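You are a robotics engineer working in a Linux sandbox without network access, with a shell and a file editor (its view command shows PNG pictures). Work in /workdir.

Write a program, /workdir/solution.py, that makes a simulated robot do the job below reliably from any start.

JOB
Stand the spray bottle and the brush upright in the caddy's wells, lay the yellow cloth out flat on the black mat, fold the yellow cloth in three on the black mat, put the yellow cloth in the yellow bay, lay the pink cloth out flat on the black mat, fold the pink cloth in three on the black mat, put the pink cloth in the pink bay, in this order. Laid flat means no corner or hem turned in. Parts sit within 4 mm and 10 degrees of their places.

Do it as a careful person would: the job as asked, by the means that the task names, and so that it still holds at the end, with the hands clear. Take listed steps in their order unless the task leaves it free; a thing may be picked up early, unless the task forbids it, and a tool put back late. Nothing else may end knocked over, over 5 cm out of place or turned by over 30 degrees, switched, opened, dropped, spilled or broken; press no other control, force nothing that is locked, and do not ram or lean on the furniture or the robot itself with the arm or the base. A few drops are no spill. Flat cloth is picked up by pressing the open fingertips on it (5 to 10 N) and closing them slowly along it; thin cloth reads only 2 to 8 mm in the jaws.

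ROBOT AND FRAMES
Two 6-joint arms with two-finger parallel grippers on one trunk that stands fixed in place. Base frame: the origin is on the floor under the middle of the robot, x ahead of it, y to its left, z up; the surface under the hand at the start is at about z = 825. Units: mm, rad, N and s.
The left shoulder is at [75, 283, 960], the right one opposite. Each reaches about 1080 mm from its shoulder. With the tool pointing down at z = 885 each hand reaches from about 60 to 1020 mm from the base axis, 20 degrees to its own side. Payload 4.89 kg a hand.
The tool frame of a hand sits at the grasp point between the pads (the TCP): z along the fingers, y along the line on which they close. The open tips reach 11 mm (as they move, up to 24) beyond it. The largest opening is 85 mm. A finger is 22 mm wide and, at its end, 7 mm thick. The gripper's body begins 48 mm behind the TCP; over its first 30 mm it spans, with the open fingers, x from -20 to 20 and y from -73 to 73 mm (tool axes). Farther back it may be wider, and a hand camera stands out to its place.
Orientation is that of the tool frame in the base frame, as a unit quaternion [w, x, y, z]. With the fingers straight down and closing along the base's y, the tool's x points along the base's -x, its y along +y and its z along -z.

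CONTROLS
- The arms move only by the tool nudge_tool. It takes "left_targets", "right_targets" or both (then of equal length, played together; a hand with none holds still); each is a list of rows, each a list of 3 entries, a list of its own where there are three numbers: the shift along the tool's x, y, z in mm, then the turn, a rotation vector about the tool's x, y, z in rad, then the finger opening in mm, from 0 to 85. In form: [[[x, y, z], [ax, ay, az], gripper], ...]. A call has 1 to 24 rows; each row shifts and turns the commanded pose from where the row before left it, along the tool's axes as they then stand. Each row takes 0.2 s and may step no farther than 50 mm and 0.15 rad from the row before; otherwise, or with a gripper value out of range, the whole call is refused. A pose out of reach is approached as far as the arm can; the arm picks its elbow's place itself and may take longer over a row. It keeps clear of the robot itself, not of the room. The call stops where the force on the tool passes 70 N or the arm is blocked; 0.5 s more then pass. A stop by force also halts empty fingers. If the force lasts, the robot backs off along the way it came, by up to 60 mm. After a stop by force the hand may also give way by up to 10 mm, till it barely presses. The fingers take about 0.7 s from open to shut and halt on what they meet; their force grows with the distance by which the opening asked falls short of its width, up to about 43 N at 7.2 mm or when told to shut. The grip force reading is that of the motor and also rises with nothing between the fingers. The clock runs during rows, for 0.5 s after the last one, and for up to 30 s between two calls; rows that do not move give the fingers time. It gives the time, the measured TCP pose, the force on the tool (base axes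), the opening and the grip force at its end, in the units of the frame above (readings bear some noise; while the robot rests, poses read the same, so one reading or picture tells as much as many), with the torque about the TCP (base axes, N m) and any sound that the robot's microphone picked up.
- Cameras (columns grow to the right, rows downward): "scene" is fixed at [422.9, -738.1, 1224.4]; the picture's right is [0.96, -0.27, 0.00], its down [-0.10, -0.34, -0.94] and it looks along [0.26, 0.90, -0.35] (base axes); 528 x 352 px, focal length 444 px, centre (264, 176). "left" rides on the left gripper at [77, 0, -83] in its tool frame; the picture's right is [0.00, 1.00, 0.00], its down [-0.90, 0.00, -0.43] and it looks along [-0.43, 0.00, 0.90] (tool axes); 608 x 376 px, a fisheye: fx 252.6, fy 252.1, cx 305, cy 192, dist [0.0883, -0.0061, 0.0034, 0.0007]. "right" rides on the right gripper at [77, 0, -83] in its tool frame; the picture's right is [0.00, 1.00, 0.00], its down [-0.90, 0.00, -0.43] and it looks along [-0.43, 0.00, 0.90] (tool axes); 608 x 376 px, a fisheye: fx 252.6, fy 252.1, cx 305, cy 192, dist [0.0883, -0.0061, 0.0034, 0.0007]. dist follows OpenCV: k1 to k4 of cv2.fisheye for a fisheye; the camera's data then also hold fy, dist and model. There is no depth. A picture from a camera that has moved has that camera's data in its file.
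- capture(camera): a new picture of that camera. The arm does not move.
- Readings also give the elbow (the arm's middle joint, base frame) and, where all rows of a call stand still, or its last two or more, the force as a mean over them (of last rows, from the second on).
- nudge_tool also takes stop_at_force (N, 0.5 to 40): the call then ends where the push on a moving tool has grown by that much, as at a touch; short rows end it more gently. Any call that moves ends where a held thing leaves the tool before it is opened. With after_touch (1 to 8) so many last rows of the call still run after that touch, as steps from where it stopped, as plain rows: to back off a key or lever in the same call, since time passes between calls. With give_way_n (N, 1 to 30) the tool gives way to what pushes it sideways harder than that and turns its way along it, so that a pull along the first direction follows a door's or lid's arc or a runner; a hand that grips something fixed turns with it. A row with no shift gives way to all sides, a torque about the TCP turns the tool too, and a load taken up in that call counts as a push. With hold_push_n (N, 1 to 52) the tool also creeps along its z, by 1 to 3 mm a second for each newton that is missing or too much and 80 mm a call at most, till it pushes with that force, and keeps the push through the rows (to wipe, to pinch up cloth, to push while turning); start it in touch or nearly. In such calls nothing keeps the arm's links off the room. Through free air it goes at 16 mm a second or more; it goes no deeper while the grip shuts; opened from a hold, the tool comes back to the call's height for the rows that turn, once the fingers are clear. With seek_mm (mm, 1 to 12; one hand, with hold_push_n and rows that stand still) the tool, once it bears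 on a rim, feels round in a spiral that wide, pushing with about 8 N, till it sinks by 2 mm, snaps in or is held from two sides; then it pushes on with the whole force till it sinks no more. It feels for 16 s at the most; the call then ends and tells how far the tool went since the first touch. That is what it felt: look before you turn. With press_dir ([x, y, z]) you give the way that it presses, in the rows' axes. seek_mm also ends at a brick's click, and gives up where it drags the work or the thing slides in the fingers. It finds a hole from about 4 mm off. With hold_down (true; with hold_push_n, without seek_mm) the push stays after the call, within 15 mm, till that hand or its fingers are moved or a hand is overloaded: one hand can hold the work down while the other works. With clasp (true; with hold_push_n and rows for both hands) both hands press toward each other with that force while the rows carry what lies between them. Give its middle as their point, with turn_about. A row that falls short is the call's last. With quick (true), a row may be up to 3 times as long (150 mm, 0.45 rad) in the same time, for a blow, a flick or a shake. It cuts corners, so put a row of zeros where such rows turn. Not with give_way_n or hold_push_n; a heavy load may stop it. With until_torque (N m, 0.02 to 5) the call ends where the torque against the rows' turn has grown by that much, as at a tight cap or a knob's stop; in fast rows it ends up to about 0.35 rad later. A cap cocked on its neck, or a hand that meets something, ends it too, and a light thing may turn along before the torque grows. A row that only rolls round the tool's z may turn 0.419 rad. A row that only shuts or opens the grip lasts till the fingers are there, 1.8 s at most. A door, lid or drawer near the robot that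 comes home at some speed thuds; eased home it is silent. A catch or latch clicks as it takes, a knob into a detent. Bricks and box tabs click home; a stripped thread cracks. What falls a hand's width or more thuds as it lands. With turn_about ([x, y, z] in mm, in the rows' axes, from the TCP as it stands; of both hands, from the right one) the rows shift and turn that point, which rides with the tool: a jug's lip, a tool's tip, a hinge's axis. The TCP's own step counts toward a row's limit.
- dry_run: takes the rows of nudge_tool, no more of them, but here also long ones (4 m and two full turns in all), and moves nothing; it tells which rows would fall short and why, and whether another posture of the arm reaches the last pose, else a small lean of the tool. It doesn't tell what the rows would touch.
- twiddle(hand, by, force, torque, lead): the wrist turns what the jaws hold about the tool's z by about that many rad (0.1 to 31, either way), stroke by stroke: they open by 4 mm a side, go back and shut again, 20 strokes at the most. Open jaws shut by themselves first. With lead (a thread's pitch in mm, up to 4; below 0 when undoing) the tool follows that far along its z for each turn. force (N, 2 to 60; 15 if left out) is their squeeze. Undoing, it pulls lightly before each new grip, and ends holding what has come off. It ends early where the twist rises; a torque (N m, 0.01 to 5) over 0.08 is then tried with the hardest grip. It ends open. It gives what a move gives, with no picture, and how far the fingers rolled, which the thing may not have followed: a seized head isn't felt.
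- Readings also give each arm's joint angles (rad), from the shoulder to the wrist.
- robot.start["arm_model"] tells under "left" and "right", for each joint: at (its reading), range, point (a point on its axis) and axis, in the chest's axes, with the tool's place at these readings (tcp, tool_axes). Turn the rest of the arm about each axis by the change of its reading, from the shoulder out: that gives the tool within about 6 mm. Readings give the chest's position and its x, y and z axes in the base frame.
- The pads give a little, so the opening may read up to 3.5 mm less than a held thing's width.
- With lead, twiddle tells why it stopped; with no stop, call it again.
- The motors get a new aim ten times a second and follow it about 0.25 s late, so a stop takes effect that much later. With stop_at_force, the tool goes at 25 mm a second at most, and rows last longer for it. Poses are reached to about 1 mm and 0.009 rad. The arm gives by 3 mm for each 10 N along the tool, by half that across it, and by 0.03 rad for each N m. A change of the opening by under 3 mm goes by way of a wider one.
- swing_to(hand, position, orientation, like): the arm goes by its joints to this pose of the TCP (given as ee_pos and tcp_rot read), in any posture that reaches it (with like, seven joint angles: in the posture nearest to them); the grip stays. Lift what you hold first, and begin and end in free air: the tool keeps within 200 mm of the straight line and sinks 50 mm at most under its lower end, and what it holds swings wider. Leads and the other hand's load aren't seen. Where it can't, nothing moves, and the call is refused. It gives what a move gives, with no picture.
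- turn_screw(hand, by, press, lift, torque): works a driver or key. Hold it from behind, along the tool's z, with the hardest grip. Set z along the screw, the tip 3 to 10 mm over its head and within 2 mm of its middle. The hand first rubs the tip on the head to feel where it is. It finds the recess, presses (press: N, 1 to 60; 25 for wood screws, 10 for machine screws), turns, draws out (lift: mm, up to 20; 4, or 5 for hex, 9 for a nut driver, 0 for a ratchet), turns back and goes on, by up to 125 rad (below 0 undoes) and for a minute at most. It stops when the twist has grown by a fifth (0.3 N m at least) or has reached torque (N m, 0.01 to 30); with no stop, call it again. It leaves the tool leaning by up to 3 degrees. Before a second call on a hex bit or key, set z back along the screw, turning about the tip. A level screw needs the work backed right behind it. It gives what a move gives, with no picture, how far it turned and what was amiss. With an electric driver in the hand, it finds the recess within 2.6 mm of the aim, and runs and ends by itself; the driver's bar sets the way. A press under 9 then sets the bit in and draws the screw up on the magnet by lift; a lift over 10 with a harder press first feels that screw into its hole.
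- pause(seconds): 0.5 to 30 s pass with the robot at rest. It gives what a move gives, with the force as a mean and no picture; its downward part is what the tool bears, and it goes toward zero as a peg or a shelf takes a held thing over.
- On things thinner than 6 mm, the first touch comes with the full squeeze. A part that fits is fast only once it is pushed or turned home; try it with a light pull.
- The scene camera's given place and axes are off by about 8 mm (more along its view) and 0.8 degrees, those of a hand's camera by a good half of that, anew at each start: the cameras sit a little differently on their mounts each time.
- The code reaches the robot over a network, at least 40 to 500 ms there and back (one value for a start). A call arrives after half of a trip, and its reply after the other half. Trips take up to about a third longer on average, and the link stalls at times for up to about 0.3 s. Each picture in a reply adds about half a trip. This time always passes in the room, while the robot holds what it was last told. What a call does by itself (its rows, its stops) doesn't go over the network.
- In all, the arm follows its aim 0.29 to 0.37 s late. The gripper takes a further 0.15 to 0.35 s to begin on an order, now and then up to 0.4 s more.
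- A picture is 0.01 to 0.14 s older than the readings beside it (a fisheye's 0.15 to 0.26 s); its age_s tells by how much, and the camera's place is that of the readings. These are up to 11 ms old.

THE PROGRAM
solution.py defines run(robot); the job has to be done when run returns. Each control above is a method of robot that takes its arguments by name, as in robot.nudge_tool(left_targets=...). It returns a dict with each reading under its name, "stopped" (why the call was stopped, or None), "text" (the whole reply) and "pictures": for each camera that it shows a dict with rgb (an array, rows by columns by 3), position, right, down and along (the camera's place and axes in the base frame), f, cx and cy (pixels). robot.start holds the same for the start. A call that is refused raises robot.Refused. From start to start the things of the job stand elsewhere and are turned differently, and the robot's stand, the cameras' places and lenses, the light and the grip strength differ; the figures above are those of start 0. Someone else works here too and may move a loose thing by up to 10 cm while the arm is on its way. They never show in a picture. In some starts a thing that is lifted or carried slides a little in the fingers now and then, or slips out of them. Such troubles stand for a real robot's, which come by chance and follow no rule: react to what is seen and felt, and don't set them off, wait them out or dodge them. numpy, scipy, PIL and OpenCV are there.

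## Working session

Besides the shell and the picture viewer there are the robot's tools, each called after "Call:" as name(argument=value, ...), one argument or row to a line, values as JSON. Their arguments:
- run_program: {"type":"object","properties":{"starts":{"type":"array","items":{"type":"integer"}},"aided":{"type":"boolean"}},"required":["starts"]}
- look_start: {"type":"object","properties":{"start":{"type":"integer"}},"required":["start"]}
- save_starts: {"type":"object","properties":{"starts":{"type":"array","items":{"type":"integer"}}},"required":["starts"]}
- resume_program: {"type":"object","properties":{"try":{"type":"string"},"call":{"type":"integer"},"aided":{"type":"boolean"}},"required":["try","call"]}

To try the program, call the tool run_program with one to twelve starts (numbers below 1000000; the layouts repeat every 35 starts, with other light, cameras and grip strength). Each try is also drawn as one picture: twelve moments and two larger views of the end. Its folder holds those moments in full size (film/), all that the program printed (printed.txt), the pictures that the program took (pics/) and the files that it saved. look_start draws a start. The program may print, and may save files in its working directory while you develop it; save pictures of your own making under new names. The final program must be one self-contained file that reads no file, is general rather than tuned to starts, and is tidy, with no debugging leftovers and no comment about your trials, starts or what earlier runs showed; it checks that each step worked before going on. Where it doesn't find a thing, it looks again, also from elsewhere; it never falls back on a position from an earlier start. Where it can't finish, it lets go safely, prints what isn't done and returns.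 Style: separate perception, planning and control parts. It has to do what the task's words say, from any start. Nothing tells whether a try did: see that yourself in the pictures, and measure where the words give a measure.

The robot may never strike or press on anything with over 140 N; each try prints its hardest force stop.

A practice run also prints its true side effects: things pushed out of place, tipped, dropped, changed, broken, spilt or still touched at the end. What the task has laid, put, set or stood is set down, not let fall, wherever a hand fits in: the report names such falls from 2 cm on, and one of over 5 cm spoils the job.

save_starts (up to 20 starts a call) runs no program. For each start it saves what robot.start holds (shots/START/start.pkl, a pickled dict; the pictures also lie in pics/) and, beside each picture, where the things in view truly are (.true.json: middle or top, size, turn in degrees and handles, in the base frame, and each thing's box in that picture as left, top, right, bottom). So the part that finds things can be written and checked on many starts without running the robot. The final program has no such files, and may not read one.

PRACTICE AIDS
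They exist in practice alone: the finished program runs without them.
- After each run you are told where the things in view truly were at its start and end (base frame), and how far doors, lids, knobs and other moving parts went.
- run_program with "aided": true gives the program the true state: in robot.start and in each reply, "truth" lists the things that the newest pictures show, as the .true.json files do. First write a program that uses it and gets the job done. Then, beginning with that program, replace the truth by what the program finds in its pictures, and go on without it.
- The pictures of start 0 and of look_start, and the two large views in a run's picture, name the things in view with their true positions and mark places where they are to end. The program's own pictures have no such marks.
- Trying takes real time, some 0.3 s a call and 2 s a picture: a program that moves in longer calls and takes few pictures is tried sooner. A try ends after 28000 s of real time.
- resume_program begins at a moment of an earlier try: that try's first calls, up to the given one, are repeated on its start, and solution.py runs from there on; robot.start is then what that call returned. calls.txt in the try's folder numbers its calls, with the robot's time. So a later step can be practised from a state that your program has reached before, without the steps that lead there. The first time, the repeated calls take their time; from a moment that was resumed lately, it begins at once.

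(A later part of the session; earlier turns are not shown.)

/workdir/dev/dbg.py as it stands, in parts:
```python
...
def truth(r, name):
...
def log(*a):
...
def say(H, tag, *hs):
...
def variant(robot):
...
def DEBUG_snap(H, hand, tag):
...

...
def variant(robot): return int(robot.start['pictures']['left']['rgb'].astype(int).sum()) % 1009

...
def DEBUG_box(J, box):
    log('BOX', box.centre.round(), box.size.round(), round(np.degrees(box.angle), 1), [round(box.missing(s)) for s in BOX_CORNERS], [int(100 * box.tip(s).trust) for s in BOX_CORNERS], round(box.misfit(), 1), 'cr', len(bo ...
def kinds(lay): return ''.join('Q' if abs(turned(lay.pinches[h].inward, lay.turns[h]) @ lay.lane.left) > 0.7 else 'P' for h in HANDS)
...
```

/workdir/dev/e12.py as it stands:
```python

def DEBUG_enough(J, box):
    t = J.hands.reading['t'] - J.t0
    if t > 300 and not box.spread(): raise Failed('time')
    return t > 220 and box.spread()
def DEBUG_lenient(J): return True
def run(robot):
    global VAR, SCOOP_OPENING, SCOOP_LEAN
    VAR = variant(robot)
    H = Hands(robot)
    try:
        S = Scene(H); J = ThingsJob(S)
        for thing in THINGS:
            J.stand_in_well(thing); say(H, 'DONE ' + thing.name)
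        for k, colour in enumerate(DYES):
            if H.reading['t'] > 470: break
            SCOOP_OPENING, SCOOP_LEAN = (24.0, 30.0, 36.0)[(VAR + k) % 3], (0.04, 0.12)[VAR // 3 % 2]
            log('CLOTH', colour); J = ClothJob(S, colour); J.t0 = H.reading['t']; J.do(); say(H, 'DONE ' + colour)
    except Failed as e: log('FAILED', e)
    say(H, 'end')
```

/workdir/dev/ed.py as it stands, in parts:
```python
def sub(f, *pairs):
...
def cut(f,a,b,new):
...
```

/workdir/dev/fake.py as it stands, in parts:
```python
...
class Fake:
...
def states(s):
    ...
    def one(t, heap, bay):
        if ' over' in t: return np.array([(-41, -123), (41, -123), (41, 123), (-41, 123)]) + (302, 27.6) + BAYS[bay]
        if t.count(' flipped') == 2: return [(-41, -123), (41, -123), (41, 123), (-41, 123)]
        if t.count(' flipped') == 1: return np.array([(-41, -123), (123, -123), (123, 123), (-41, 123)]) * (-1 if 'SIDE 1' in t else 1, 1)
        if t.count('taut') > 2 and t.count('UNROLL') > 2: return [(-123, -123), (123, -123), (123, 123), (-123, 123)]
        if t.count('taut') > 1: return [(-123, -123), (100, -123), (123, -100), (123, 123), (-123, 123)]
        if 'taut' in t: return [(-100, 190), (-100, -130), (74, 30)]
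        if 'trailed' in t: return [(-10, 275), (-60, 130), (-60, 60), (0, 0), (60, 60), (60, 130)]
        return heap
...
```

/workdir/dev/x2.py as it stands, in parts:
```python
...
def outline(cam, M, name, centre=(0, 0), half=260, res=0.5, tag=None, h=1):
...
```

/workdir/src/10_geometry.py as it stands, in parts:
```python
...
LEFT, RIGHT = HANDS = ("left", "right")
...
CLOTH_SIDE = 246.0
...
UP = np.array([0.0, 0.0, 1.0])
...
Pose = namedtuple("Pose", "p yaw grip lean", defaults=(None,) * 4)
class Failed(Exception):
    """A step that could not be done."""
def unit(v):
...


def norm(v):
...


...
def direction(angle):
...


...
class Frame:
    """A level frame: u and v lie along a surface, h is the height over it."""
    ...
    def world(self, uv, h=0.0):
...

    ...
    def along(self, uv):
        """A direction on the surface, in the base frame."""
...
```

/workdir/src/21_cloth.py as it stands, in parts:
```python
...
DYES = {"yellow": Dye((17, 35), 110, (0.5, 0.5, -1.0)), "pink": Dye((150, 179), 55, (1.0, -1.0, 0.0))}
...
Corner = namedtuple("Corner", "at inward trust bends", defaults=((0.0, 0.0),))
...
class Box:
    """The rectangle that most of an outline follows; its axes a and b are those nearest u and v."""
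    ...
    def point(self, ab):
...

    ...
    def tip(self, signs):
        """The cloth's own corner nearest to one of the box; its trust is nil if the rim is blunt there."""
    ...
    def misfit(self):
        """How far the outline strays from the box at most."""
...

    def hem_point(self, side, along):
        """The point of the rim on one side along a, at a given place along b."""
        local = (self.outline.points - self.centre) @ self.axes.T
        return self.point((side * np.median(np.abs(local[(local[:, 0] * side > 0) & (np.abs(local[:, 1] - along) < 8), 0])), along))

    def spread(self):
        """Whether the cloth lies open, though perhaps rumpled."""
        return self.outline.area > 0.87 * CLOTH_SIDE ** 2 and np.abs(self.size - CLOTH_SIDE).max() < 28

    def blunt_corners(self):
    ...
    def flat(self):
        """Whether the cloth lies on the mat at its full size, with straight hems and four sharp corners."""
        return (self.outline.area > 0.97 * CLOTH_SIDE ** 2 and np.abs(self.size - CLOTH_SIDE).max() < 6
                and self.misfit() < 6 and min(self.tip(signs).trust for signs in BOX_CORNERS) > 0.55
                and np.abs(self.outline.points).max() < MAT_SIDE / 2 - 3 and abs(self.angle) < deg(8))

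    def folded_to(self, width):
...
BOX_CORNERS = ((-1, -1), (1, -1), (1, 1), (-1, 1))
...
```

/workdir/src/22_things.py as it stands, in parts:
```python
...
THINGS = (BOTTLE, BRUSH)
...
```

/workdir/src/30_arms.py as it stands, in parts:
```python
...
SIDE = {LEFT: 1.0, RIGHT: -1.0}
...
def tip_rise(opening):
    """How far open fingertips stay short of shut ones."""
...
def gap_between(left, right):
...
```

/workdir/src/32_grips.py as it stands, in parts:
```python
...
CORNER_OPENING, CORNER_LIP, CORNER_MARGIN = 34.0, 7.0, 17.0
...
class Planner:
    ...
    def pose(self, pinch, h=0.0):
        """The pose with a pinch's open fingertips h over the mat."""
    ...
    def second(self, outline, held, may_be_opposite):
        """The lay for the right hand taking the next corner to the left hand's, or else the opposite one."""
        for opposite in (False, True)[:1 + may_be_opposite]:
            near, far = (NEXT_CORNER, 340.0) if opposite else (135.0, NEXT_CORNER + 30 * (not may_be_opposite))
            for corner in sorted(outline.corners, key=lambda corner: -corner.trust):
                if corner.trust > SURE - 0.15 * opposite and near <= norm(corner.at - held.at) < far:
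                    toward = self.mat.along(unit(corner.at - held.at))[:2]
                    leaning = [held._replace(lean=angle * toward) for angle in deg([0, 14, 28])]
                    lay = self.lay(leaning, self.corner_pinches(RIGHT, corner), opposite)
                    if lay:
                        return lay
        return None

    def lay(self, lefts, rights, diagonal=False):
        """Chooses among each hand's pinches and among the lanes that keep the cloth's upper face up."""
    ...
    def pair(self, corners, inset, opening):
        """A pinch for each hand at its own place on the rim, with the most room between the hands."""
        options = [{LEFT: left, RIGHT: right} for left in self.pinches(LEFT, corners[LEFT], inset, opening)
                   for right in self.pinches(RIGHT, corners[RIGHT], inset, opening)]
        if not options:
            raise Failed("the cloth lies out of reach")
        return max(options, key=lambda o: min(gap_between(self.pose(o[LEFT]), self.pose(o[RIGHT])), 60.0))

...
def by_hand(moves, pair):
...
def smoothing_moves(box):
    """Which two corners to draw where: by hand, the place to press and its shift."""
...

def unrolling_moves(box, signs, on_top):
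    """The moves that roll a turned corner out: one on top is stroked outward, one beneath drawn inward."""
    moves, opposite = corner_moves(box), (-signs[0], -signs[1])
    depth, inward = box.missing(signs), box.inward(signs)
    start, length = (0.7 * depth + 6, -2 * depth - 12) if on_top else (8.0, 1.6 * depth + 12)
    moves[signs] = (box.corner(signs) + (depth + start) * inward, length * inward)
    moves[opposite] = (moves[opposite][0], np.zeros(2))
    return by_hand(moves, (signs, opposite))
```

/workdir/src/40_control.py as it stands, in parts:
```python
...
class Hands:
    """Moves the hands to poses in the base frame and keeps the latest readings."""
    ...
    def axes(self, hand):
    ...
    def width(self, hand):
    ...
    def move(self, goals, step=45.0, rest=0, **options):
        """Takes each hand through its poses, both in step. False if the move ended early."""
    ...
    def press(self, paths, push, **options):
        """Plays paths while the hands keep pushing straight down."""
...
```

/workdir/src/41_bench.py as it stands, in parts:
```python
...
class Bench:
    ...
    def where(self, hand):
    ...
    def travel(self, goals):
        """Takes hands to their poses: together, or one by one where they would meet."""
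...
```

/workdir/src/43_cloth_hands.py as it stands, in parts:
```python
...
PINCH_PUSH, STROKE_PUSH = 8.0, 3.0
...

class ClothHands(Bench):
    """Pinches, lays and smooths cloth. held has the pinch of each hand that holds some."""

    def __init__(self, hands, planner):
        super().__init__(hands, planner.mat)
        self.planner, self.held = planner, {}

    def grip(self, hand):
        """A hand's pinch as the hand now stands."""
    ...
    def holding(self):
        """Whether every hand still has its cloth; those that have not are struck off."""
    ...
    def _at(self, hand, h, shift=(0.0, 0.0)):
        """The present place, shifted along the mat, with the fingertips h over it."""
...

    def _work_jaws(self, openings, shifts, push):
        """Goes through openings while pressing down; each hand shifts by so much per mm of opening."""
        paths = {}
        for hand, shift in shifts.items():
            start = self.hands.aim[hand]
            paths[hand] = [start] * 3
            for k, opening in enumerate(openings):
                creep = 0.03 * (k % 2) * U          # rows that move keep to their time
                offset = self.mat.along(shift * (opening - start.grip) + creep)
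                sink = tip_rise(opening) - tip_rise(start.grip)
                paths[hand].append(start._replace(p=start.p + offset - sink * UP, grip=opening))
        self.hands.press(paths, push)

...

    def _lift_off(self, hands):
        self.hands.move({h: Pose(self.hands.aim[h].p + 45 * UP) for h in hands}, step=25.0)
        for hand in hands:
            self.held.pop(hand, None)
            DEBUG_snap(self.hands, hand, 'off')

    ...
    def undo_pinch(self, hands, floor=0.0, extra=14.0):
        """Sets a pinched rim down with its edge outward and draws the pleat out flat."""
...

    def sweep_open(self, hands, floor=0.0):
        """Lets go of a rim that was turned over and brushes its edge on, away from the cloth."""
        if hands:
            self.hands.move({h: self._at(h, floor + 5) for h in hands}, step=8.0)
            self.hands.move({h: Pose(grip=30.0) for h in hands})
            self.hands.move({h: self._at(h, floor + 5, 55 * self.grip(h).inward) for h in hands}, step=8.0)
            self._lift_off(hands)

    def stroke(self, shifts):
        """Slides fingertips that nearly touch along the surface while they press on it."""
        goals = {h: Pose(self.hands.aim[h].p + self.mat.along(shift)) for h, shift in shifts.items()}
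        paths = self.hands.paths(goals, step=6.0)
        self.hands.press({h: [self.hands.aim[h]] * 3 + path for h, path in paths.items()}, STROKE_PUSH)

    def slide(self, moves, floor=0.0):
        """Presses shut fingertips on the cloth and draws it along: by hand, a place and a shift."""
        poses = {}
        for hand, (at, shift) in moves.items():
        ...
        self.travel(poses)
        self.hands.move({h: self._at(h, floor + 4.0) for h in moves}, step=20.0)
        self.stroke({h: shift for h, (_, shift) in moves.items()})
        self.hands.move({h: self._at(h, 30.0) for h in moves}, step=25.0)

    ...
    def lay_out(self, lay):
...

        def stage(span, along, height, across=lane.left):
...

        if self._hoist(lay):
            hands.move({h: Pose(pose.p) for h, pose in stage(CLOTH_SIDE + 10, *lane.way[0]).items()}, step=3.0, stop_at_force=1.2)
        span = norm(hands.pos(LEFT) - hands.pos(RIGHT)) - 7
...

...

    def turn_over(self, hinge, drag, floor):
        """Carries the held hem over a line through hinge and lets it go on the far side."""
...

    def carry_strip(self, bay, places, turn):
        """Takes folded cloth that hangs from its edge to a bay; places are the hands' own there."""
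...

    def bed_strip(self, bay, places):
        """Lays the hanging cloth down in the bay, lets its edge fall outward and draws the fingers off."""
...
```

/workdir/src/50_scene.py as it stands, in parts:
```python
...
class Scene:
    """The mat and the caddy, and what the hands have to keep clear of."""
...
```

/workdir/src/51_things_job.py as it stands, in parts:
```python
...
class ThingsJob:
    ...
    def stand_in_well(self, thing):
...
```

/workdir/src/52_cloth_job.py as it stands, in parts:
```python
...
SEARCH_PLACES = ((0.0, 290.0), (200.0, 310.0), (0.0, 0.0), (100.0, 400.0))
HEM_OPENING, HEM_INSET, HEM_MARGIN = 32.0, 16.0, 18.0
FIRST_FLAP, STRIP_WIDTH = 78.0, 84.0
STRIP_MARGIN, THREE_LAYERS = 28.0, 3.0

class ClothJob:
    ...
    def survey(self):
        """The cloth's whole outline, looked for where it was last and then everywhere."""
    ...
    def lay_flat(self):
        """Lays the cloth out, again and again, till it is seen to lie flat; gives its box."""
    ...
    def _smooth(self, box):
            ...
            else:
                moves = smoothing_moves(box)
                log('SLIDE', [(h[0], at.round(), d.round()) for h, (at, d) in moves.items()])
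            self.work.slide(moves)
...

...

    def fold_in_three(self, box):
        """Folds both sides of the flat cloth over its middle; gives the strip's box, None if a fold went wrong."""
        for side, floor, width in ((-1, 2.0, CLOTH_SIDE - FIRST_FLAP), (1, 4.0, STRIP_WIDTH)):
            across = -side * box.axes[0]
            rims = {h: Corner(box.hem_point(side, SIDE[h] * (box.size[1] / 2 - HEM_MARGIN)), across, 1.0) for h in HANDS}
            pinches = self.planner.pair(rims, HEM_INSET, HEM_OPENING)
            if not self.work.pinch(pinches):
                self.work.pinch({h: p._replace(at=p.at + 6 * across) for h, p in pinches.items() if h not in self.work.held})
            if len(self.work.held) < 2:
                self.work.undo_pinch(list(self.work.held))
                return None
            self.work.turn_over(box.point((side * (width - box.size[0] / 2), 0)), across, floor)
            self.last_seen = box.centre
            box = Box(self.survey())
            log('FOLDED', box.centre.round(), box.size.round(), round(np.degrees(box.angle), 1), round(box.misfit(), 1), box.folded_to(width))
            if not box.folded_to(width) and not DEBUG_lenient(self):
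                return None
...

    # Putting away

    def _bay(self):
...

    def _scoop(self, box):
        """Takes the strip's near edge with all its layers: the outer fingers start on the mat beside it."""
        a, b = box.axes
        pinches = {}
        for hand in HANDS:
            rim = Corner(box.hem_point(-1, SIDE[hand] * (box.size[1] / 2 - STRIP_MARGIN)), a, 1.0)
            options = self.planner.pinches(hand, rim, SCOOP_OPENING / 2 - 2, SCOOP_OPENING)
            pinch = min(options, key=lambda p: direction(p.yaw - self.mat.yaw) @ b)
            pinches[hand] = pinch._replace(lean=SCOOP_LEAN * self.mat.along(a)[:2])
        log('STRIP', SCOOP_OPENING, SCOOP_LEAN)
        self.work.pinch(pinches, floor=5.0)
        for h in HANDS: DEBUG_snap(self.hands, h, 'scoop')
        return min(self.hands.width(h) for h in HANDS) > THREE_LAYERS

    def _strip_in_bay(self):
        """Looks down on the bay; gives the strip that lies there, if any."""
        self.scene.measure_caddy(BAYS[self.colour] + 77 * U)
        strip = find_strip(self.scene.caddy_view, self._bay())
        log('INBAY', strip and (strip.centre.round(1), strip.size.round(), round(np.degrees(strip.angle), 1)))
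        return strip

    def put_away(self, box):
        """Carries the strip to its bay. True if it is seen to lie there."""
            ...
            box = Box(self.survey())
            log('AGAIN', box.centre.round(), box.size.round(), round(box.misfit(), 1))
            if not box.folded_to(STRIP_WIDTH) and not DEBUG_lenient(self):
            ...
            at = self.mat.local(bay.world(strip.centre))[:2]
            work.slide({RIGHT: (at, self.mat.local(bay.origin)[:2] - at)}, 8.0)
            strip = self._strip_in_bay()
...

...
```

```bash
cd /workdir; python3 - <<'E'
exec(open('dev/ed.py').read())
cut('src/21_cloth.py','    def hem_point(self','    def spread(self)','''    def hem_point(self, k, side, across):
        """The point of the rim on one side along axis k, at a given place along the other."""
        local = (self.outline.points - self.centre) @ self.axes.T
        near = local[(local[:, k] * side > 0) & (np.abs(local[:, 1 - k] - across) < 8), k]
        reach = np.median(near) if len(near) else side * self.size[k] / 2
        return self.centre + reach * self.axes[k] + across * self.axes[1 - k]

''')
sub('src/21_cloth.py','''and self.misfit() < 6 and min(self.tip(signs).trust for signs in BOX_CORNERS) > 0.55
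''','''and self.misfit() < 6 and not self.blunt_corners() and max(map(self.missing, BOX_CORNERS)) < 5
''')
sub('src/32_grips.py','for opposite in (False, True)[:1 + may_be_opposite]:','for opposite in (True, False)[not may_be_opposite:]:',
'"""The lay for the right hand taking the next corner to the left hand\'s, or else the opposite one."""','"""The lay for the right hand taking the corner opposite the left hand\'s, or else the next one."""',
'''        if not options:
            raise Failed("the cloth lies out of reach")
        return max(options, key=lambda o: min(gap_between(self.pose(o[LEFT]), self.pose(o[RIGHT])), 60.0))''',
'''        return max(options, key=lambda o: min(gap_between(self.pose(o[LEFT]), self.pose(o[RIGHT])), 60.0), default=None)''',
'''def unrolling_moves(''','''def stretching_moves(box):
    """The moves that draw a wave out where the cloth is narrowest from hem to hem; None if it has none."""
    chords = [[box.hem_point(k, side, across) for side in (-1, 1)] for k in (0, 1) for across in range(-80, 81, 40)]
    low, high = min(chords, key=lambda ends: norm(ends[1] - ends[0]))
    short, out = CLOTH_SIDE - norm(high - low), unit(high - low)
    if short < 4:
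        return None
    ends = {tuple(side * out): (end - 14 * side * out, side * (short / 2 + 1) * out) for side, end in ((-1, low), (1, high))}
    return by_hand(ends, list(ends))


def unrolling_moves(''')
cut('src/43_cloth_hands.py','    def _work_jaws(','    def _lift_off(','''    def _work_jaws(self, openings, shifts, push, step_up=0.0):
        """Goes through openings while pressing down. Each hand shifts by so much per mm of opening,
        and tilts so that the finger which stands still is step_up higher than the other."""
        paths = {}
        for hand, shift in shifts.items():
            start = self.hands.aim[hand]
            paths[hand] = [start] * 3
            for k, opening in enumerate(openings):
                creep = 0.03 * (k % 2) * U          # rows that move keep to their time
                offset = self.mat.along(shift * (opening - start.grip) + creep)
                sink = tip_rise(opening) - tip_rise(start.grip)
                tilt = (step_tilt(step_up, start.grip) - step_tilt(step_up, opening)) * self.mat.along(unit(shift))[:2]
                paths[hand].append(Pose(start.p + offset - sink * UP, start.yaw, opening, start.lean + tilt))
        self.hands.press(paths, push)

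    def pinch(self, pinches, thickness=0.0):
        """Presses open fingertips on the cloth and draws the outer one in. True if all hold it.

        With a thickness, the inner finger stands on so much cloth and the outer one beside it.
        """
        pinches = {h: p._replace(lean=p.lean + step_tilt(thickness, p.opening) * self.mat.along(p.inward)[:2])
                   for h, p in pinches.items()}
        self.travel({h: self.planner.pose(p, 40.0) for h, p in pinches.items()})
        self.hands.move({h: self.planner.pose(p, thickness + 4.0) for h, p in pinches.items()}, step=20.0)
        opening = max(p.opening for p in pinches.values())
        self._work_jaws(np.r_[np.linspace(opening, 0, 9)[1:], 0, 0, 0],
                        {h: -p.inward / 2 for h, p in pinches.items()}, PINCH_PUSH, thickness)
        say(self.hands, ' shut', *pinches)
        self.held.update(pinches)
        self.hands.move({h: self._at(h, thickness + 14.0)._replace(lean=p.lean) for h, p in pinches.items()}, step=10.0)
        say(self.hands, ' pinched', *pinches)
        return self.holding()

''')
cut('src/43_cloth_hands.py','    def sweep_open(','    def stroke(','')
sub('src/43_cloth_hands.py','''class ClothHands(Bench):''','''def step_tilt(step, opening):
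    """The hand's tilt that sets one fingertip so much higher than the other."""
    return min(step / (opening + 7), 0.2)


class ClothHands(Bench):''',
'[self.hands.aim[h]] * 3 + path for h','[self.hands.aim[h]] * 4 + path for h',
'''        self.hands.move({h: self._at(h, floor + 4.0) for h in moves}, step=20.0)
        self.stroke({h: shift for h, (_, shift) in moves.items()})''','''        self.hands.move({h: self._at(h, floor + 3.0) for h in moves}, step=20.0)
        self.stroke({h: shift for h, (_, shift) in moves.items()})''',
'''            hands.move({h: Pose(pose.p) for h, pose in stage(CLOTH_SIDE + 10, *lane.way[0]).items()}, step=3.0, stop_at_force=1.2)''',
'''            widest = min(CLOTH_SIDE + 10, norm(lay.ends[LEFT] - lay.ends[RIGHT]) + 4)
            hands.move({h: Pose(pose.p) for h, pose in stage(widest, *lane.way[0]).items()}, step=3.0, stop_at_force=1.2)''')
cut('src/43_cloth_hands.py','    def turn_over(','    def carry_strip(','''    def fold_over(self, hinge, drag):
        """Carries the held pleat over a line through hinge and lets it fall forward on the far side."""
        goals = {}
        for hand in HANDS:
            at = self.where(hand)[:2]
            radius = (hinge - at) @ drag
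            goals[hand] = [Pose(self.mat.world(at + drag * (radius * (1 - np.cos(t)) - 4 * t / np.pi), 9 + ARC * radius * np.sin(t)))
                           for t in np.linspace(0, np.pi, 9)[1:]]
        self.hands.move(goals, step=15.0)
        say(self.hands, ' flipped', LEFT, RIGHT)
        for h in HANDS: DEBUG_snap(self.hands, h, 'flip')
        self.hands.move({h: [self._at(h, 9.0, opening / 2 * drag)._replace(grip=opening) for opening in (10.0, 20.0, 30.0)]
                         for h in HANDS}, rest=1)
        self._lift_off(HANDS)

''')
cut('src/52_cloth_job.py','    def fold_in_three(','    # Putting away','''    def fold_in_three(self, box):
        """Pleats the flat cloth a third of the way across and lays that pleat on the far hem, so that the thirds
        lie on one another. Gives the strip's box, None if the fold went wrong."""
        across, sixth = box.axes[0], box.size[0] / 6
        rims = {h: Corner(box.hem_point(1, SIDE[h], -sixth) - SIDE[h] * CORNER_MARGIN * box.axes[1], across, 1.0) for h in HANDS}
        pinches = self.planner.pair(rims, 0.0, CORNER_OPENING)
        if not pinches or not self.work.pinch(pinches):
            self.work.undo_pinch(list(self.work.held))
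            return None
        self.work.fold_over(box.point((sixth, 0)), across)
        self.last_seen = box.point((2 * sixth, 0))
        box = Box(self.survey())
        DEBUG_folded(self, 'FOLDED', box)
        return box if box.folded_to(STRIP_WIDTH) or DEBUG_lenient(self) else None

''')
cut('src/52_cloth_job.py','    def _scoop(','    def _strip_in_bay(','''    def _scoop(self, box):
        """Takes the strip's near edge with all its layers: the outer fingers start on the mat beside it."""
        a, b = box.axes
        pinches = {}
        for hand in HANDS:
            rim = Corner(box.hem_point(0, -1, SIDE[hand] * (box.size[1] / 2 - STRIP_MARGIN)), a, 1.0)
            options = self.planner.pinches(hand, rim, SCOOP_OPENING / 2 - SCOOP_GAP, SCOOP_OPENING)
            if not options:
                return False
            pinches[hand] = min(options, key=lambda p: direction(p.yaw - self.mat.yaw) @ b)
        log('STRIP', SCOOP_OPENING, SCOOP_STEP)
        self.work.pinch(pinches, SCOOP_STEP)
        for h in HANDS: DEBUG_snap(self.hands, h, 'scoop')
        return min(self.hands.width(h) for h in HANDS) > THREE_LAYERS

''')
sub('src/52_cloth_job.py','''HEM_OPENING, HEM_INSET, HEM_MARGIN = 32.0, 16.0, 18.0
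FIRST_FLAP, STRIP_WIDTH = 78.0, 84.0
STRIP_MARGIN, THREE_LAYERS = 28.0, 3.0''','''STRIP_WIDTH, STRIP_MARGIN, SCOOP_GAP, THREE_LAYERS = 84.0, 28.0, 4.0, 3.0''',
'''                moves = smoothing_moves(box)
''','''                moves = (attempt % 2 and stretching_moves(box)) or smoothing_moves(box)
''',
'''            log('AGAIN', box.centre.round(), box.size.round(), round(box.misfit(), 1))''','''            DEBUG_folded(self, 'AGAIN', box)''',
'''self.mat.local(bay.origin)[:2] - at)}, 8.0)''','''self.mat.local(bay.origin)[:2] - at)}, 3.0)''',
'''        log('INBAY', strip and (strip.centre.round(1), strip.size.round(), round(np.degrees(strip.angle), 1)))''',
'''        log('INBAY', strip and (strip.centre.round(1), strip.size.round(), round(np.degrees(strip.angle), 1)), DEBUG_true(self, self._bay()))''')
sub('dev/dbg.py',"'A %.3f' % (box.outline.area / CLOTH_SIDE ** 2))","'A %.3f' % (box.outline.area / CLOTH_SIDE ** 2), DEBUG_true(J, J.mat))")
open('dev/dbg.py','a').write('''
LAST = {}
def DEBUG_watch(robot):
    class R:
        start, Refused = robot.start, robot.Refused
        def __getattr__(s, k): return getattr(robot, k)
        def capture(s, **k):
            r = robot.capture(**k); LAST['r'] = r; return r
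    return R()
def DEBUG_true(J, F):
    t = truth(LAST.get('r', {}), J.colour + ' cloth')
    if not t: return ''
    c = F.local(t['corners']); c = c[np.argsort(np.arctan2(*(c - c.mean(0))[:, 1::-1].T))]
    return 'TRUE %s top %.0f %s' % (F.local(t['centre']).round(1), t['top_z'] - F.origin[2], ' '.join('%.0f,%.0f,%.0f' % tuple(p) for p in c))
def DEBUG_folded(J, tag, box):
    log(tag, box.centre.round(1), box.size.round(), round(np.degrees(box.angle), 1), round(box.misfit(), 1), box.folded_to(STRIP_WIDTH), DEBUG_true(J, J.mat))
''')
open('dev/e13.py','w').write('''
def DEBUG_enough(J, box):
    t = J.hands.reading['t'] - J.t0
    if t > 260 and not box.spread(): raise Failed('time')
    return t > 190 and box.spread()
def DEBUG_lenient(J): return True
def run(robot):
    global VAR, SCOOP_OPENING, SCOOP_STEP, ARC
    robot = DEBUG_watch(robot); VAR = variant(robot)
    H = Hands(robot)
    try:
        S = Scene(H); J = ThingsJob(S)
        for thing in THINGS:
            J.stand_in_well(thing); say(H, 'DONE ' + thing.name)
        for k, colour in enumerate(DYES):
            if H.reading['t'] > 480: break
            ARC = (0.8, 0.55)[(VAR // 4 + k) % 2]
            log('CLOTH', colour, ARC); J = ClothJob(S, colour); J.t0 = H.reading['t']
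            for _ in range(2):
                box = J.lay_flat(); say(H, 'FLAT %s' % box.flat())
                box = J.fold_in_three(box)
                if box: break
            else: raise Failed('fold')
            def pick(n):
                global SCOOP_OPENING, SCOOP_STEP
                SCOOP_OPENING, SCOOP_STEP = ((40., 2.), (48., 3.2), (40., 3.2), (48., 2.))[(VAR + 2 * k + n) % 4]
            pick(0)
            if J._scoop(box):
                bay = Frame(J.mat.world((30, 0)), J.mat.yaw)
                places = {h: (J.work.where(h)[:2] - box.centre) @ box.axes.T - SIDE[h] * V for h in HANDS}
                J.work.carry_strip(bay, places, -box.angle); J.work.bed_strip(bay, places)
                J.last_seen = np.array([30., 0]); box = Box(J.survey()); DEBUG_folded(J, 'BEDDED', box)
            else:
                J.work.undo_pinch(list(J.work.held), 4.0, 2.0); box = Box(J.survey()); DEBUG_folded(J, 'UNDONE', box)
            pick(1)
            J.put_away(box); say(H, 'DONE ' + colour)
    except Failed as e: log('FAILED', e)
    say(H, 'end')
''')
sub('dev/fake.py',"if ' over' in t: return","if t.count(' over') > 1: return","if t.count(' flipped') == 2: return [(-41, -123), (41, -123), (41, 123), (-41, 123)]","if t.count(' flipped') == 1: return [(41, -123), (123, -123), (123, 123), (41, 123)]")
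E
dev/b.sh dev/{dbg,e13}.py; time python3 dev/fake.py 0 0; tail -40 /tmp/f0/log.txt | cut -c1-150
```

```text
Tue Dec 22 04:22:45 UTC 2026
['0', '0'] calls 214 t 462 [array([ -59.4, -143.9,    0. ]), array([  59.9, -143.6,    0. ])] []
BOX [0. 0.] [246. 246.] -0.0 [1, 16, 1, 1] [94, 1, 93, 92] 11.3 cr 0 A 0.988 
UNROLL (1, -1) False
view 21 area 59800 hid 0 [(-122, 121, 92), (-122, -121, 95), (122, 121, 93)]
BOX [0. 0.] [246. 246.] -0.0 [1, 16, 1, 1] [95, 1, 93, 92] 11.5 cr 0 A 0.988 
HEM [(array([-106.,   98.]), np.float64(0.91)), (array([105.,  98.]), np.float64(0.93))] [0. 1.] PP
 shut t 373.89999999999975 l w2.5 r w2.5 wall 72
 pinched t 374.7999999999997 l w2.5 r w2.5 wall 72
 taut 209 t 378.1999999999997 l w2.5 r w2.5 wall 72
 laid t 382.0999999999997 l w2.5 r w2.5 wall 72
view 22 area 59920 hid 0 [(-122, 121, 91), (-121, -122, 90), (121, 121, 95)]
BOX [0. 0.] [246. 246.] 0.0 [1, 16, 2, 1] [90, 1, 95, 91] 11.7 cr 0 A 0.990 
UNROLL (1, -1) False
view 23 area 60164 hid 0 [(-122, 122, 91), (-122, -122, 91), (122, -121, 96), (122, 121, 96)]
BOX [0. 0.] [246. 246.] 0.0 [1, 1, 2, 1] [91, 96, 96, 91] 1.1 cr 0 A 0.994 
FLAT True t 401.0999999999996 wall 77
 shut t 408.7999999999996 l w2.5 r w2.5 wall 78
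 pinched t 409.6999999999996 l w2.5 r w2.5 wall 78
 flipped t 412.9999999999996 l w2.5 r w2.5 wall 78
view 24 area 20106 hid 0 [(42, 122, 92), (42, -121, 95), (122, -121, 96), (122, 122, 97)]
FOLDED [82.3  0.4] [ 82. 246.] 0.0 1.2 True 
STRIP 40.0 3.2
 shut t 424.99999999999955 l w5.0 r w5.0 wall 81
 pinched t 425.8999999999995 l w5.0 r w5.0 wall 81
 over t 427.5999999999995 l w5.0 r w5.0 wall 82
 bedded t 430.8999999999995 l w5.0 r w5.0 wall 83
view 25 area 20108 hid 0 [(41, 122, 99), (43, -122, 88), (123, -121, 90), (122, 122, 93)]
BEDDED [82.   0.3] [ 82. 246.] -0.0 1.1 True 
   caddyfit grow -0.13 {'p-10': (-0.1, 52), 'p0-1': (0.1, 20), 'p01': (0.1, 20), 'p10': (-0.3, 53), 'y-10': (-0.0, 53), 'y0-1': (0.2, 20), 'y01': (0.1
CADDY [ 774.  -151.9  829. ] -45.03
STRIP 48.0 2.0
 shut t 447.0999999999995 l w5.0 r w5.0 wall 88
 pinched t 447.9999999999995 l w5.0 r w5.0 wall 88
 over t 452.0999999999995 l w5.0 r w5.0 wall 89
 bedded t 455.3999999999995 l w5.0 r w5.0 wall 91
   caddyfit grow -0.03 {'p-10': (-0.0, 53), 'p0-1': (0.1, 20), 'p01': (-0.0, 20), 'p10': (-0.1, 53), 'y0-1': (-0.1, 3), 'y01': (-0.0, 3), 'y10': (0.1,
CADDY [ 774.1 -152.1  829. ] -44.97
   stripfit [  0.06  -0.04  81.07 242.16   0.01] 1.0 1.0
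INBAY (array([ 0.1, -0. ]), array([ 81., 242.]), np.float64(0.0)) 
DONE pink t 461.9999999999995 wall 93
end t 461.9999999999995 wall 93
real	1m34.710s
user	1m32.951s
sys	0m3.903s
```

Call:
run_program(
  starts=[1089,1093,1095,1099,1100,1102,1111,1112,1114,1115,1116,1119],
  aided=true,
)

```text
start 1089: the program ran to its end; ended at 649 s after 305 calls; force stops 0; side effects: none; picture: runs/018_start1089/film.png
truly, at the start (base frame, mm): screen spray bottle middle [579.0, 284.0, 882.0], turned -67.0 degrees; dusting brush middle [690.0, 179.0, 867.0], turned -81.0 degrees; yellow cloth middle [748.0, 250.0, 841.0]; black mat top [541.0, 42.0, 827.0], turned -135.0 degrees; yellow bay top [749.0, -92.0, 829.0], turned -45.0 degrees; pink cloth middle [897.0, 98.0, 841.0]; pink bay top [834.0, -177.0, 829.0], turned -45.0 degrees; cleaning caddy middle [774.0, -152.0, 841.0], turned -45.0 degrees; folded blue t-shirt middle [572.0, 528.0, 771.0], turned -44.0 degrees; folded blue t-shirt middle [567.0, 528.0, 750.0], turned -46.0 degrees
truly, at the end (base frame, mm): screen spray bottle middle [629.0, -213.0, 886.0], turned -67.0 degrees; dusting brush middle [714.0, -297.0, 871.0], turned -61.0 degrees; yellow cloth middle [753.0, -95.0, 836.0]; black mat top [541.0, 42.0, 827.0], turned -135.0 degrees; yellow bay top [749.0, -93.0, 829.0], turned -45.0 degrees; pink cloth middle [840.0, -176.0, 838.0]; pink bay top [834.0, -177.0, 829.0], turned -45.0 degrees; cleaning caddy middle [774.0, -152.0, 841.0], turned -45.0 degrees; folded blue t-shirt middle [572.0, 528.0, 771.0], turned -44.0 degrees; mains cord plug middle [1122.0, -290.0, 832.0], turned -135.0 degrees; screw box lid middle [926.0, -579.0, 855.0], turned to 125.6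 degrees (shut 0.0, open 185.0)
truly, parts that move: screw box lid turns from 0 (shut) to 185 (open) degrees: 125.6 at the start, 125.6 to 125.6 on the way, 125.6 at the end

start 1093: the program ran to its end; ended at 692 s after 315 calls; force stops 0; side effects: none; picture: runs/018_start1093/film.png
truly, at the start (base frame, mm): screen spray bottle middle [658.0, 239.0, 882.0], turned -46.0 degrees; dusting brush middle [815.0, 319.0, 867.0], turned -63.0 degrees; yellow cloth middle [748.0, 250.0, 841.0]; black mat top [541.0, 42.0, 827.0], turned -135.0 degrees; yellow bay top [749.0, -93.0, 829.0], turned -45.0 degrees; pink cloth middle [952.0, 128.0, 843.0]; pink bay top [834.0, -177.0, 829.0], turned -45.0 degrees; cleaning caddy middle [774.0, -152.0, 841.0], turned -45.0 degrees
truly, at the end (base frame, mm): screen spray bottle middle [629.0, -213.0, 886.0], turned -46.0 degrees; dusting brush middle [714.0, -297.0, 871.0], turned -67.0 degrees; yellow cloth middle [760.0, -90.0, 842.0]; black mat top [541.0, 42.0, 827.0], turned -135.0 degrees; yellow bay top [749.0, -93.0, 829.0], turned -45.0 degrees; pink cloth middle [837.0, -180.0, 835.0]; pink bay top [834.0, -178.0, 829.0], turned -45.0 degrees; cleaning caddy middle [774.0, -152.0, 841.0], turned -45.0 degrees; folded blue t-shirt middle [572.0, 528.0, 771.0], turned -44.0 degrees; mains cord plug middle [1122.0, -291.0, 832.0], turned -135.0 degrees; folded blue t-shirt middle [567.0, 528.0, 750.0], turned -46.0 degrees; screw box lid middle [926.0, -580.0, 855.0], turned to 125.6 degrees (shut 0.0, open 185.0)
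truly, parts that move: screw box lid turns from 0 (shut) to 185 (open) degrees: 125.6 at the start, 125.6 to 125.6 on the way, 125.6 at the end

start 1095: the program ran to its end; ended at 775 s after 335 calls; force stops 0; side effects: none; picture: runs/018_start1095/film.png
truly, at the start (base frame, mm): screen spray bottle middle [623.0, 281.0, 882.0], turned 24.0 degrees; dusting brush middle [829.0, 317.0, 867.0], turned -17.0 degrees; yellow cloth middle [748.0, 250.0, 841.0]; black mat top [541.0, 42.0, 827.0], turned -135.0 degrees; yellow bay top [749.0, -93.0, 829.0], turned -45.0 degrees; pink cloth middle [931.0, 79.0, 844.0]; pink bay top [834.0, -177.0, 829.0], turned -45.0 degrees; cleaning caddy middle [774.0, -152.0, 841.0], turned -45.0 degrees
truly, at the end (base frame, mm): screen spray bottle middle [633.0, -218.0, 886.0], turned 17.0 degrees; dusting brush middle [719.0, -301.0, 871.0], turned -19.0 degrees; yellow cloth middle [705.0, -79.0, 840.0]; black mat top [541.0, 42.0, 827.0], turned -135.0 degrees; yellow bay top [749.0, -96.0, 829.0], turned -44.0 degrees; pink cloth middle [844.0, -192.0, 840.0]; pink bay top [836.0, -179.0, 829.0], turned -44.0 degrees; cleaning caddy middle [776.0, -155.0, 841.0], turned -44.0 degrees; folded blue t-shirt middle [572.0, 528.0, 771.0], turned -44.0 degrees; mains cord plug middle [1122.0, -291.0, 832.0], turned -135.0 degrees; screw box lid middle [926.0, -580.0, 855.0], turned to 125.6 degrees (shut 0.0, open 185.0)
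truly, parts that move: screw box lid turns from 0 (shut) to 185 (open) degrees: 125.6 at the start, 125.6 to 125.6 on the way, 125.6 at the end

start 1099: the program ran to its end; ended at 706 s after 355 calls; force stops 0; side effects: none; picture: runs/018_start1099/film.png
truly, at the start (base frame, mm): screen spray bottle middle [629.0, 199.0, 882.0], turned -87.0 degrees; dusting brush middle [668.0, 355.0, 867.0], turned -47.0 degrees; yellow cloth middle [748.0, 250.0, 841.0]; black mat top [541.0, 42.0, 827.0], turned -135.0 degrees; yellow bay top [749.0, -93.0, 829.0], turned -45.0 degrees; pink cloth middle [941.0, 124.0, 845.0]; pink bay top [834.0, -177.0, 829.0], turned -45.0 degrees; cleaning caddy middle [774.0, -152.0, 841.0], turned -45.0 degrees; folded blue t-shirt middle [572.0, 528.0, 771.0], turned -44.0 degrees; folded blue t-shirt middle [567.0, 528.0, 750.0], turned -46.0 degrees
truly, at the end (base frame, mm): screen spray bottle middle [629.0, -213.0, 886.0], turned -87.0 degrees; dusting brush middle [714.0, -297.0, 871.0], turned -47.0 degrees; yellow cloth middle [737.0, -98.0, 839.0]; black mat top [541.0, 42.0, 827.0], turned -135.0 degrees; yellow bay top [749.0, -93.0, 829.0], turned -45.0 degrees; pink cloth middle [834.0, -178.0, 837.0]; pink bay top [834.0, -178.0, 829.0], turned -45.0 degrees; cleaning caddy middle [774.0, -152.0, 841.0], turned -45.0 degrees; mains cord plug middle [1122.0, -291.0, 832.0], turned -135.0 degrees; screw box lid middle [926.0, -580.0, 855.0], turned to 125.6 degrees (shut 0.0, open 185.0)
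truly, parts that move: screw box lid turns from 0 (shut) to 185 (open) degrees: 125.6 at the start, 125.6 to 125.6 on the way, 125.6 at the end

start 1100: the program ran to its end; ended at 550 s after 260 calls; force stops 0; side effects: none; picture: runs/018_start1100/film.png
truly, at the start (base frame, mm): screen spray bottle middle [796.0, 316.0, 882.0], turned -25.0 degrees; dusting brush middle [745.0, 348.0, 867.0], turned -30.0 degrees; yellow cloth middle [748.0, 250.0, 841.0]; black mat top [541.0, 42.0, 827.0], turned -135.0 degrees; yellow bay top [749.0, -93.0, 829.0], turned -45.0 degrees; pink cloth middle [963.0, 140.0, 839.0]; pink bay top [834.0, -177.0, 829.0], turned -45.0 degrees; cleaning caddy middle [774.0, -152.0, 841.0], turned -45.0 degrees
truly, at the end (base frame, mm): screen spray bottle middle [630.0, -213.0, 886.0], turned -74.0 degrees; dusting brush middle [715.0, -297.0, 871.0], turned -30.0 degrees; yellow cloth middle [749.0, -100.0, 838.0]; black mat top [541.0, 42.0, 827.0], turned -135.0 degrees; yellow bay top [749.0, -93.0, 829.0], turned -45.0 degrees; pink cloth middle [841.0, -183.0, 838.0]; pink bay top [834.0, -178.0, 829.0], turned -45.0 degrees; cleaning caddy middle [775.0, -152.0, 841.0], turned -45.0 degrees; folded blue t-shirt middle [572.0, 528.0, 771.0], turned -44.0 degrees; mains cord plug middle [1122.0, -291.0, 832.0], turned -135.0 degrees; folded blue t-shirt middle [567.0, 528.0, 750.0], turned -46.0 degrees; screw box lid middle [926.0, -580.0, 855.0], turned to 125.6 degrees (shut 0.0, open 185.0)
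truly, parts that move: screw box lid turns from 0 (shut) to 185 (open) degrees: 125.6 at the start, 125.6 to 125.6 on the way, 125.6 at the end

start 1102: the program ran to its end; ended at 519 s after 254 calls; force stops 0; side effects: none; picture: runs/018_start1102/film.png
truly, at the start (base frame, mm): screen spray bottle middle [599.0, 263.0, 882.0], turned -172.0 degrees; dusting brush middle [717.0, 351.0, 867.0], turned -45.0 degrees; yellow cloth middle [748.0, 250.0, 841.0]; black mat top [541.0, 42.0, 827.0], turned -135.0 degrees; yellow bay top [749.0, -92.0, 829.0], turned -45.0 degrees; pink cloth middle [961.0, 128.0, 842.0]; pink bay top [834.0, -177.0, 829.0], turned -45.0 degrees; cleaning caddy middle [774.0, -152.0, 841.0], turned -45.0 degrees; folded blue t-shirt middle [572.0, 528.0, 771.0], turned -44.0 degrees; folded blue t-shirt middle [567.0, 528.0, 750.0], turned -46.0 degrees
truly, at the end (base frame, mm): screen spray bottle middle [629.0, -213.0, 886.0], turned -172.0 degrees; dusting brush middle [713.0, -297.0, 871.0], turned -45.0 degrees; yellow cloth middle [750.0, -92.0, 835.0]; black mat top [541.0, 42.0, 827.0], turned -135.0 degrees; yellow bay top [749.0, -93.0, 829.0], turned -45.0 degrees; pink cloth middle [558.0, 58.0, 830.0]; pink bay top [834.0, -177.0, 829.0], turned -45.0 degrees; cleaning caddy middle [774.0, -152.0, 841.0], turned -45.0 degrees; folded blue t-shirt middle [572.0, 528.0, 771.0], turned -44.0 degrees; folded blue t-shirt middle [567.0, 528.0, 750.0], turned -46.0 degrees
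truly, parts that move: screw box lid turns from 0 (shut) to 185 (open) degrees: 125.6 at the start, 125.6 to 125.6 on the way, 125.6 at the end

start 1111: the program ran to its end; ended at 508 s after 260 calls; force stops 0; side effects: none; picture: runs/018_start1111/film.png
truly, at the start (base frame, mm): screen spray bottle middle [642.0, 231.0, 882.0], turned -64.0 degrees; dusting brush middle [828.0, 308.0, 867.0], turned -65.0 degrees; yellow cloth middle [748.0, 250.0, 841.0]; black mat top [541.0, 42.0, 827.0], turned -135.0 degrees; yellow bay top [749.0, -92.0, 829.0], turned -45.0 degrees; pink cloth middle [914.0, 124.0, 846.0]; pink bay top [834.0, -177.0, 829.0], turned -45.0 degrees; cleaning caddy middle [774.0, -152.0, 841.0], turned -45.0 degrees; folded blue t-shirt middle [572.0, 528.0, 771.0], turned -44.0 degrees; folded blue t-shirt middle [567.0, 528.0, 750.0], turned -46.0 degrees
truly, at the end (base frame, mm): screen spray bottle middle [629.0, -212.0, 886.0], turned -105.0 degrees; dusting brush middle [714.0, -297.0, 871.0], turned -67.0 degrees; yellow cloth middle [763.0, -105.0, 840.0]; black mat top [541.0, 42.0, 827.0], turned -135.0 degrees; yellow bay top [749.0, -93.0, 829.0], turned -45.0 degrees; pink cloth middle [839.0, -184.0, 838.0]; pink bay top [834.0, -177.0, 829.0], turned -45.0 degrees; cleaning caddy middle [774.0, -152.0, 841.0], turned -45.0 degrees; folded blue t-shirt middle [572.0, 528.0, 771.0], turned -44.0 degrees; folded blue t-shirt middle [567.0, 528.0, 750.0], turned -46.0 degrees
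truly, parts that move: screw box lid turns from 0 (shut) to 185 (open) degrees: 125.6 at the start, 125.6 to 125.6 on the way, 125.6 at the end

start 1112: the program ran to its end; ended at 547 s after 264 calls; force stops 0; side effects: none; picture: runs/018_start1112/film.png
truly, at the start (base frame, mm): screen spray bottle middle [612.0, 277.0, 882.0], turned -56.0 degrees; dusting brush middle [645.0, 217.0, 867.0], turned -78.0 degrees; yellow cloth middle [748.0, 250.0, 841.0]; black mat top [541.0, 42.0, 827.0], turned -135.0 degrees; yellow bay top [749.0, -93.0, 829.0], turned -45.0 degrees; pink cloth middle [940.0, 119.0, 841.0]; pink bay top [834.0, -177.0, 829.0], turned -45.0 degrees; cleaning caddy middle [774.0, -152.0, 841.0], turned -45.0 degrees
truly, at the end (base frame, mm): screen spray bottle middle [630.0, -213.0, 886.0], turned -56.0 degrees; dusting brush middle [714.0, -296.0, 871.0], turned -39.0 degrees; yellow cloth middle [756.0, -94.0, 835.0]; yellow bay top [749.0, -93.0, 829.0], turned -45.0 degrees; pink cloth middle [842.0, -190.0, 839.0]; pink bay top [834.0, -177.0, 829.0], turned -45.0 degrees; cleaning caddy middle [774.0, -152.0, 841.0], turned -45.0 degrees; folded blue t-shirt middle [572.0, 528.0, 771.0], turned -44.0 degrees; mains cord plug middle [1122.0, -291.0, 832.0], turned -135.0 degrees; screw box lid middle [926.0, -580.0, 855.0], turned to 125.6 degrees (shut 0.0, open 185.0)
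truly, parts that move: screw box lid turns from 0 (shut) to 185 (open) degrees: 125.6 at the start, 125.6 to 125.6 on the way, 125.6 at the end

start 1114: the program ran to its end; ended at 426 s after 164 calls; force stops 0; side effects: none; picture: runs/018_start1114/film.png
truly, at the start (base frame, mm): screen spray bottle middle [650.0, 239.0, 882.0], turned 77.0 degrees; dusting brush middle [660.0, 323.0, 867.0], turned -70.0 degrees; yellow cloth middle [748.0, 250.0, 841.0]; black mat top [541.0, 42.0, 827.0], turned -135.0 degrees; yellow bay top [749.0, -92.0, 829.0], turned -45.0 degrees; pink cloth middle [897.0, 114.0, 844.0]; pink bay top [834.0, -177.0, 829.0], turned -45.0 degrees; cleaning caddy middle [774.0, -152.0, 841.0], turned -45.0 degrees; folded blue t-shirt middle [572.0, 528.0, 771.0], turned -44.0 degrees; folded blue t-shirt middle [567.0, 528.0, 750.0], turned -46.0 degrees
truly, at the end (base frame, mm): screen spray bottle middle [630.0, -213.0, 886.0], turned 28.0 degrees; dusting brush middle [714.0, -297.0, 871.0], turned -90.0 degrees; yellow cloth middle [652.0, 112.0, 838.0]; black mat top [541.0, 42.0, 827.0], turned -135.0 degrees; yellow bay top [749.0, -93.0, 829.0], turned -45.0 degrees; pink cloth middle [897.0, 114.0, 844.0]; pink bay top [834.0, -177.0, 829.0], turned -45.0 degrees; folded blue t-shirt middle [572.0, 528.0, 771.0], turned -44.0 degrees; folded blue t-shirt middle [567.0, 528.0, 750.0], turned -46.0 degrees; cleaning caddy middle [774.0, -152.0, 841.0], turned -45.0 degrees
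truly, parts that move: screw box lid turns from 0 (shut) to 185 (open) degrees: 125.6 at the start, 125.6 to 125.6 on the way, 125.6 at the end

start 1115: the program ran to its end; ended at 302 s after 111 calls; force stops 0; side effects: none; picture: runs/018_start1115/film.png
truly, at the start (base frame, mm): screen spray bottle middle [623.0, 248.0, 882.0], turned 114.0 degrees; dusting brush middle [667.0, 217.0, 867.0], turned -81.0 degrees; yellow cloth middle [748.0, 250.0, 841.0]; black mat top [541.0, 42.0, 827.0], turned -135.0 degrees; yellow bay top [749.0, -92.0, 829.0], turned -45.0 degrees; pink cloth middle [883.0, 75.0, 845.0]; pink bay top [834.0, -177.0, 829.0], turned -45.0 degrees; cleaning caddy middle [774.0, -152.0, 841.0], turned -45.0 degrees; folded blue t-shirt middle [572.0, 528.0, 771.0], turned -44.0 degrees; folded blue t-shirt middle [567.0, 528.0, 750.0], turned -46.0 degrees
truly, at the end (base frame, mm): screen spray bottle middle [611.0, -168.0, 865.0], turned 93.0 degrees; dusting brush middle [667.0, 217.0, 867.0], turned -81.0 degrees; yellow cloth middle [748.0, 250.0, 841.0]; black mat top [541.0, 42.0, 827.0], turned -135.0 degrees; yellow bay top [749.0, -88.0, 829.0], turned -46.0 degrees; pink cloth middle [883.0, 76.0, 844.0]; pink bay top [833.0, -174.0, 829.0], turned -46.0 degrees; cleaning caddy middle [774.0, -148.0, 841.0], turned -46.0 degrees

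start 1116: the program ran to its end; ended at 636 s after 279 calls; force stops 0; side effects: none; picture: runs/018_start1116/film.png
truly, at the start (base frame, mm): screen spray bottle middle [667.0, 295.0, 882.0], turned 128.0 degrees; dusting brush middle [812.0, 370.0, 867.0], turned -38.0 degrees; yellow cloth middle [784.0, 286.0, 841.0]; black mat top [576.0, 77.0, 827.0], turned -135.0 degrees; yellow bay top [784.0, -57.0, 829.0], turned -45.0 degrees; pink cloth middle [970.0, 181.0, 842.0]; pink bay top [869.0, -142.0, 829.0], turned -45.0 degrees; folded blue t-shirt middle [607.0, 563.0, 771.0], turned -44.0 degrees; folded blue t-shirt middle [602.0, 564.0, 750.0], turned -46.0 degrees; cleaning caddy middle [810.0, -117.0, 841.0], turned -45.0 degrees
truly, at the end (base frame, mm): screen spray bottle middle [664.0, -178.0, 886.0], turned 98.0 degrees; dusting brush middle [749.0, -262.0, 871.0], turned -27.0 degrees; yellow cloth middle [795.0, -69.0, 840.0]; black mat top [576.0, 77.0, 827.0], turned -135.0 degrees; yellow bay top [784.0, -57.0, 829.0], turned -45.0 degrees; pink cloth middle [873.0, -147.0, 836.0]; pink bay top [869.0, -142.0, 829.0], turned -45.0 degrees; cleaning caddy middle [810.0, -117.0, 841.0], turned -45.0 degrees; folded blue t-shirt middle [607.0, 563.0, 771.0], turned -44.0 degrees; mains cord plug middle [1158.0, -255.0, 832.0], turned -135.0 degrees; folded blue t-shirt middle [602.0, 564.0, 750.0], turned -46.0 degrees; screw box lid middle [962.0, -544.0, 855.0], turned to 125.6 degrees (shut 0.0, open 185.0)
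truly, parts that move: screw box lid turns from 0 (shut) to 185 (open) degrees: 125.6 at the start, 125.6 to 125.6 on the way, 125.6 at the end

start 1119: the program ran to its end; ended at 314 s after 135 calls; force stops 0; side effects: none; picture: runs/018_start1119/film.png
truly, at the start (base frame, mm): screen spray bottle middle [631.0, 252.0, 882.0], turned 114.0 degrees; dusting brush middle [720.0, 351.0, 867.0], turned -41.0 degrees; yellow cloth middle [748.0, 250.0, 841.0]; black mat top [541.0, 42.0, 827.0], turned -135.0 degrees; yellow bay top [749.0, -92.0, 829.0], turned -45.0 degrees; pink cloth middle [894.0, 80.0, 844.0]; pink bay top [834.0, -177.0, 829.0], turned -45.0 degrees; cleaning caddy middle [774.0, -152.0, 841.0], turned -45.0 degrees; folded blue t-shirt middle [572.0, 528.0, 771.0], turned -44.0 degrees; folded blue t-shirt middle [567.0, 528.0, 750.0], turned -46.0 degrees
truly, at the end (base frame, mm): screen spray bottle middle [631.0, -216.0, 886.0], turned 94.0 degrees; dusting brush middle [704.0, -212.0, 850.0], turned -157.0 degrees; yellow cloth middle [748.0, 250.0, 841.0]; black mat top [541.0, 42.0, 827.0], turned -135.0 degrees; yellow bay top [750.0, -95.0, 829.0], turned -44.0 degrees; pink cloth middle [894.0, 80.0, 844.0]; pink bay top [836.0, -179.0, 829.0], turned -44.0 degrees; cleaning caddy middle [777.0, -154.0, 841.0], turned -44.0 degrees
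truly, parts that move: screw box lid turns from 0 (shut) to 185 (open) degrees: 125.6 at the start, 125.6 to 125.6 on the way, 125.6 at the end
```

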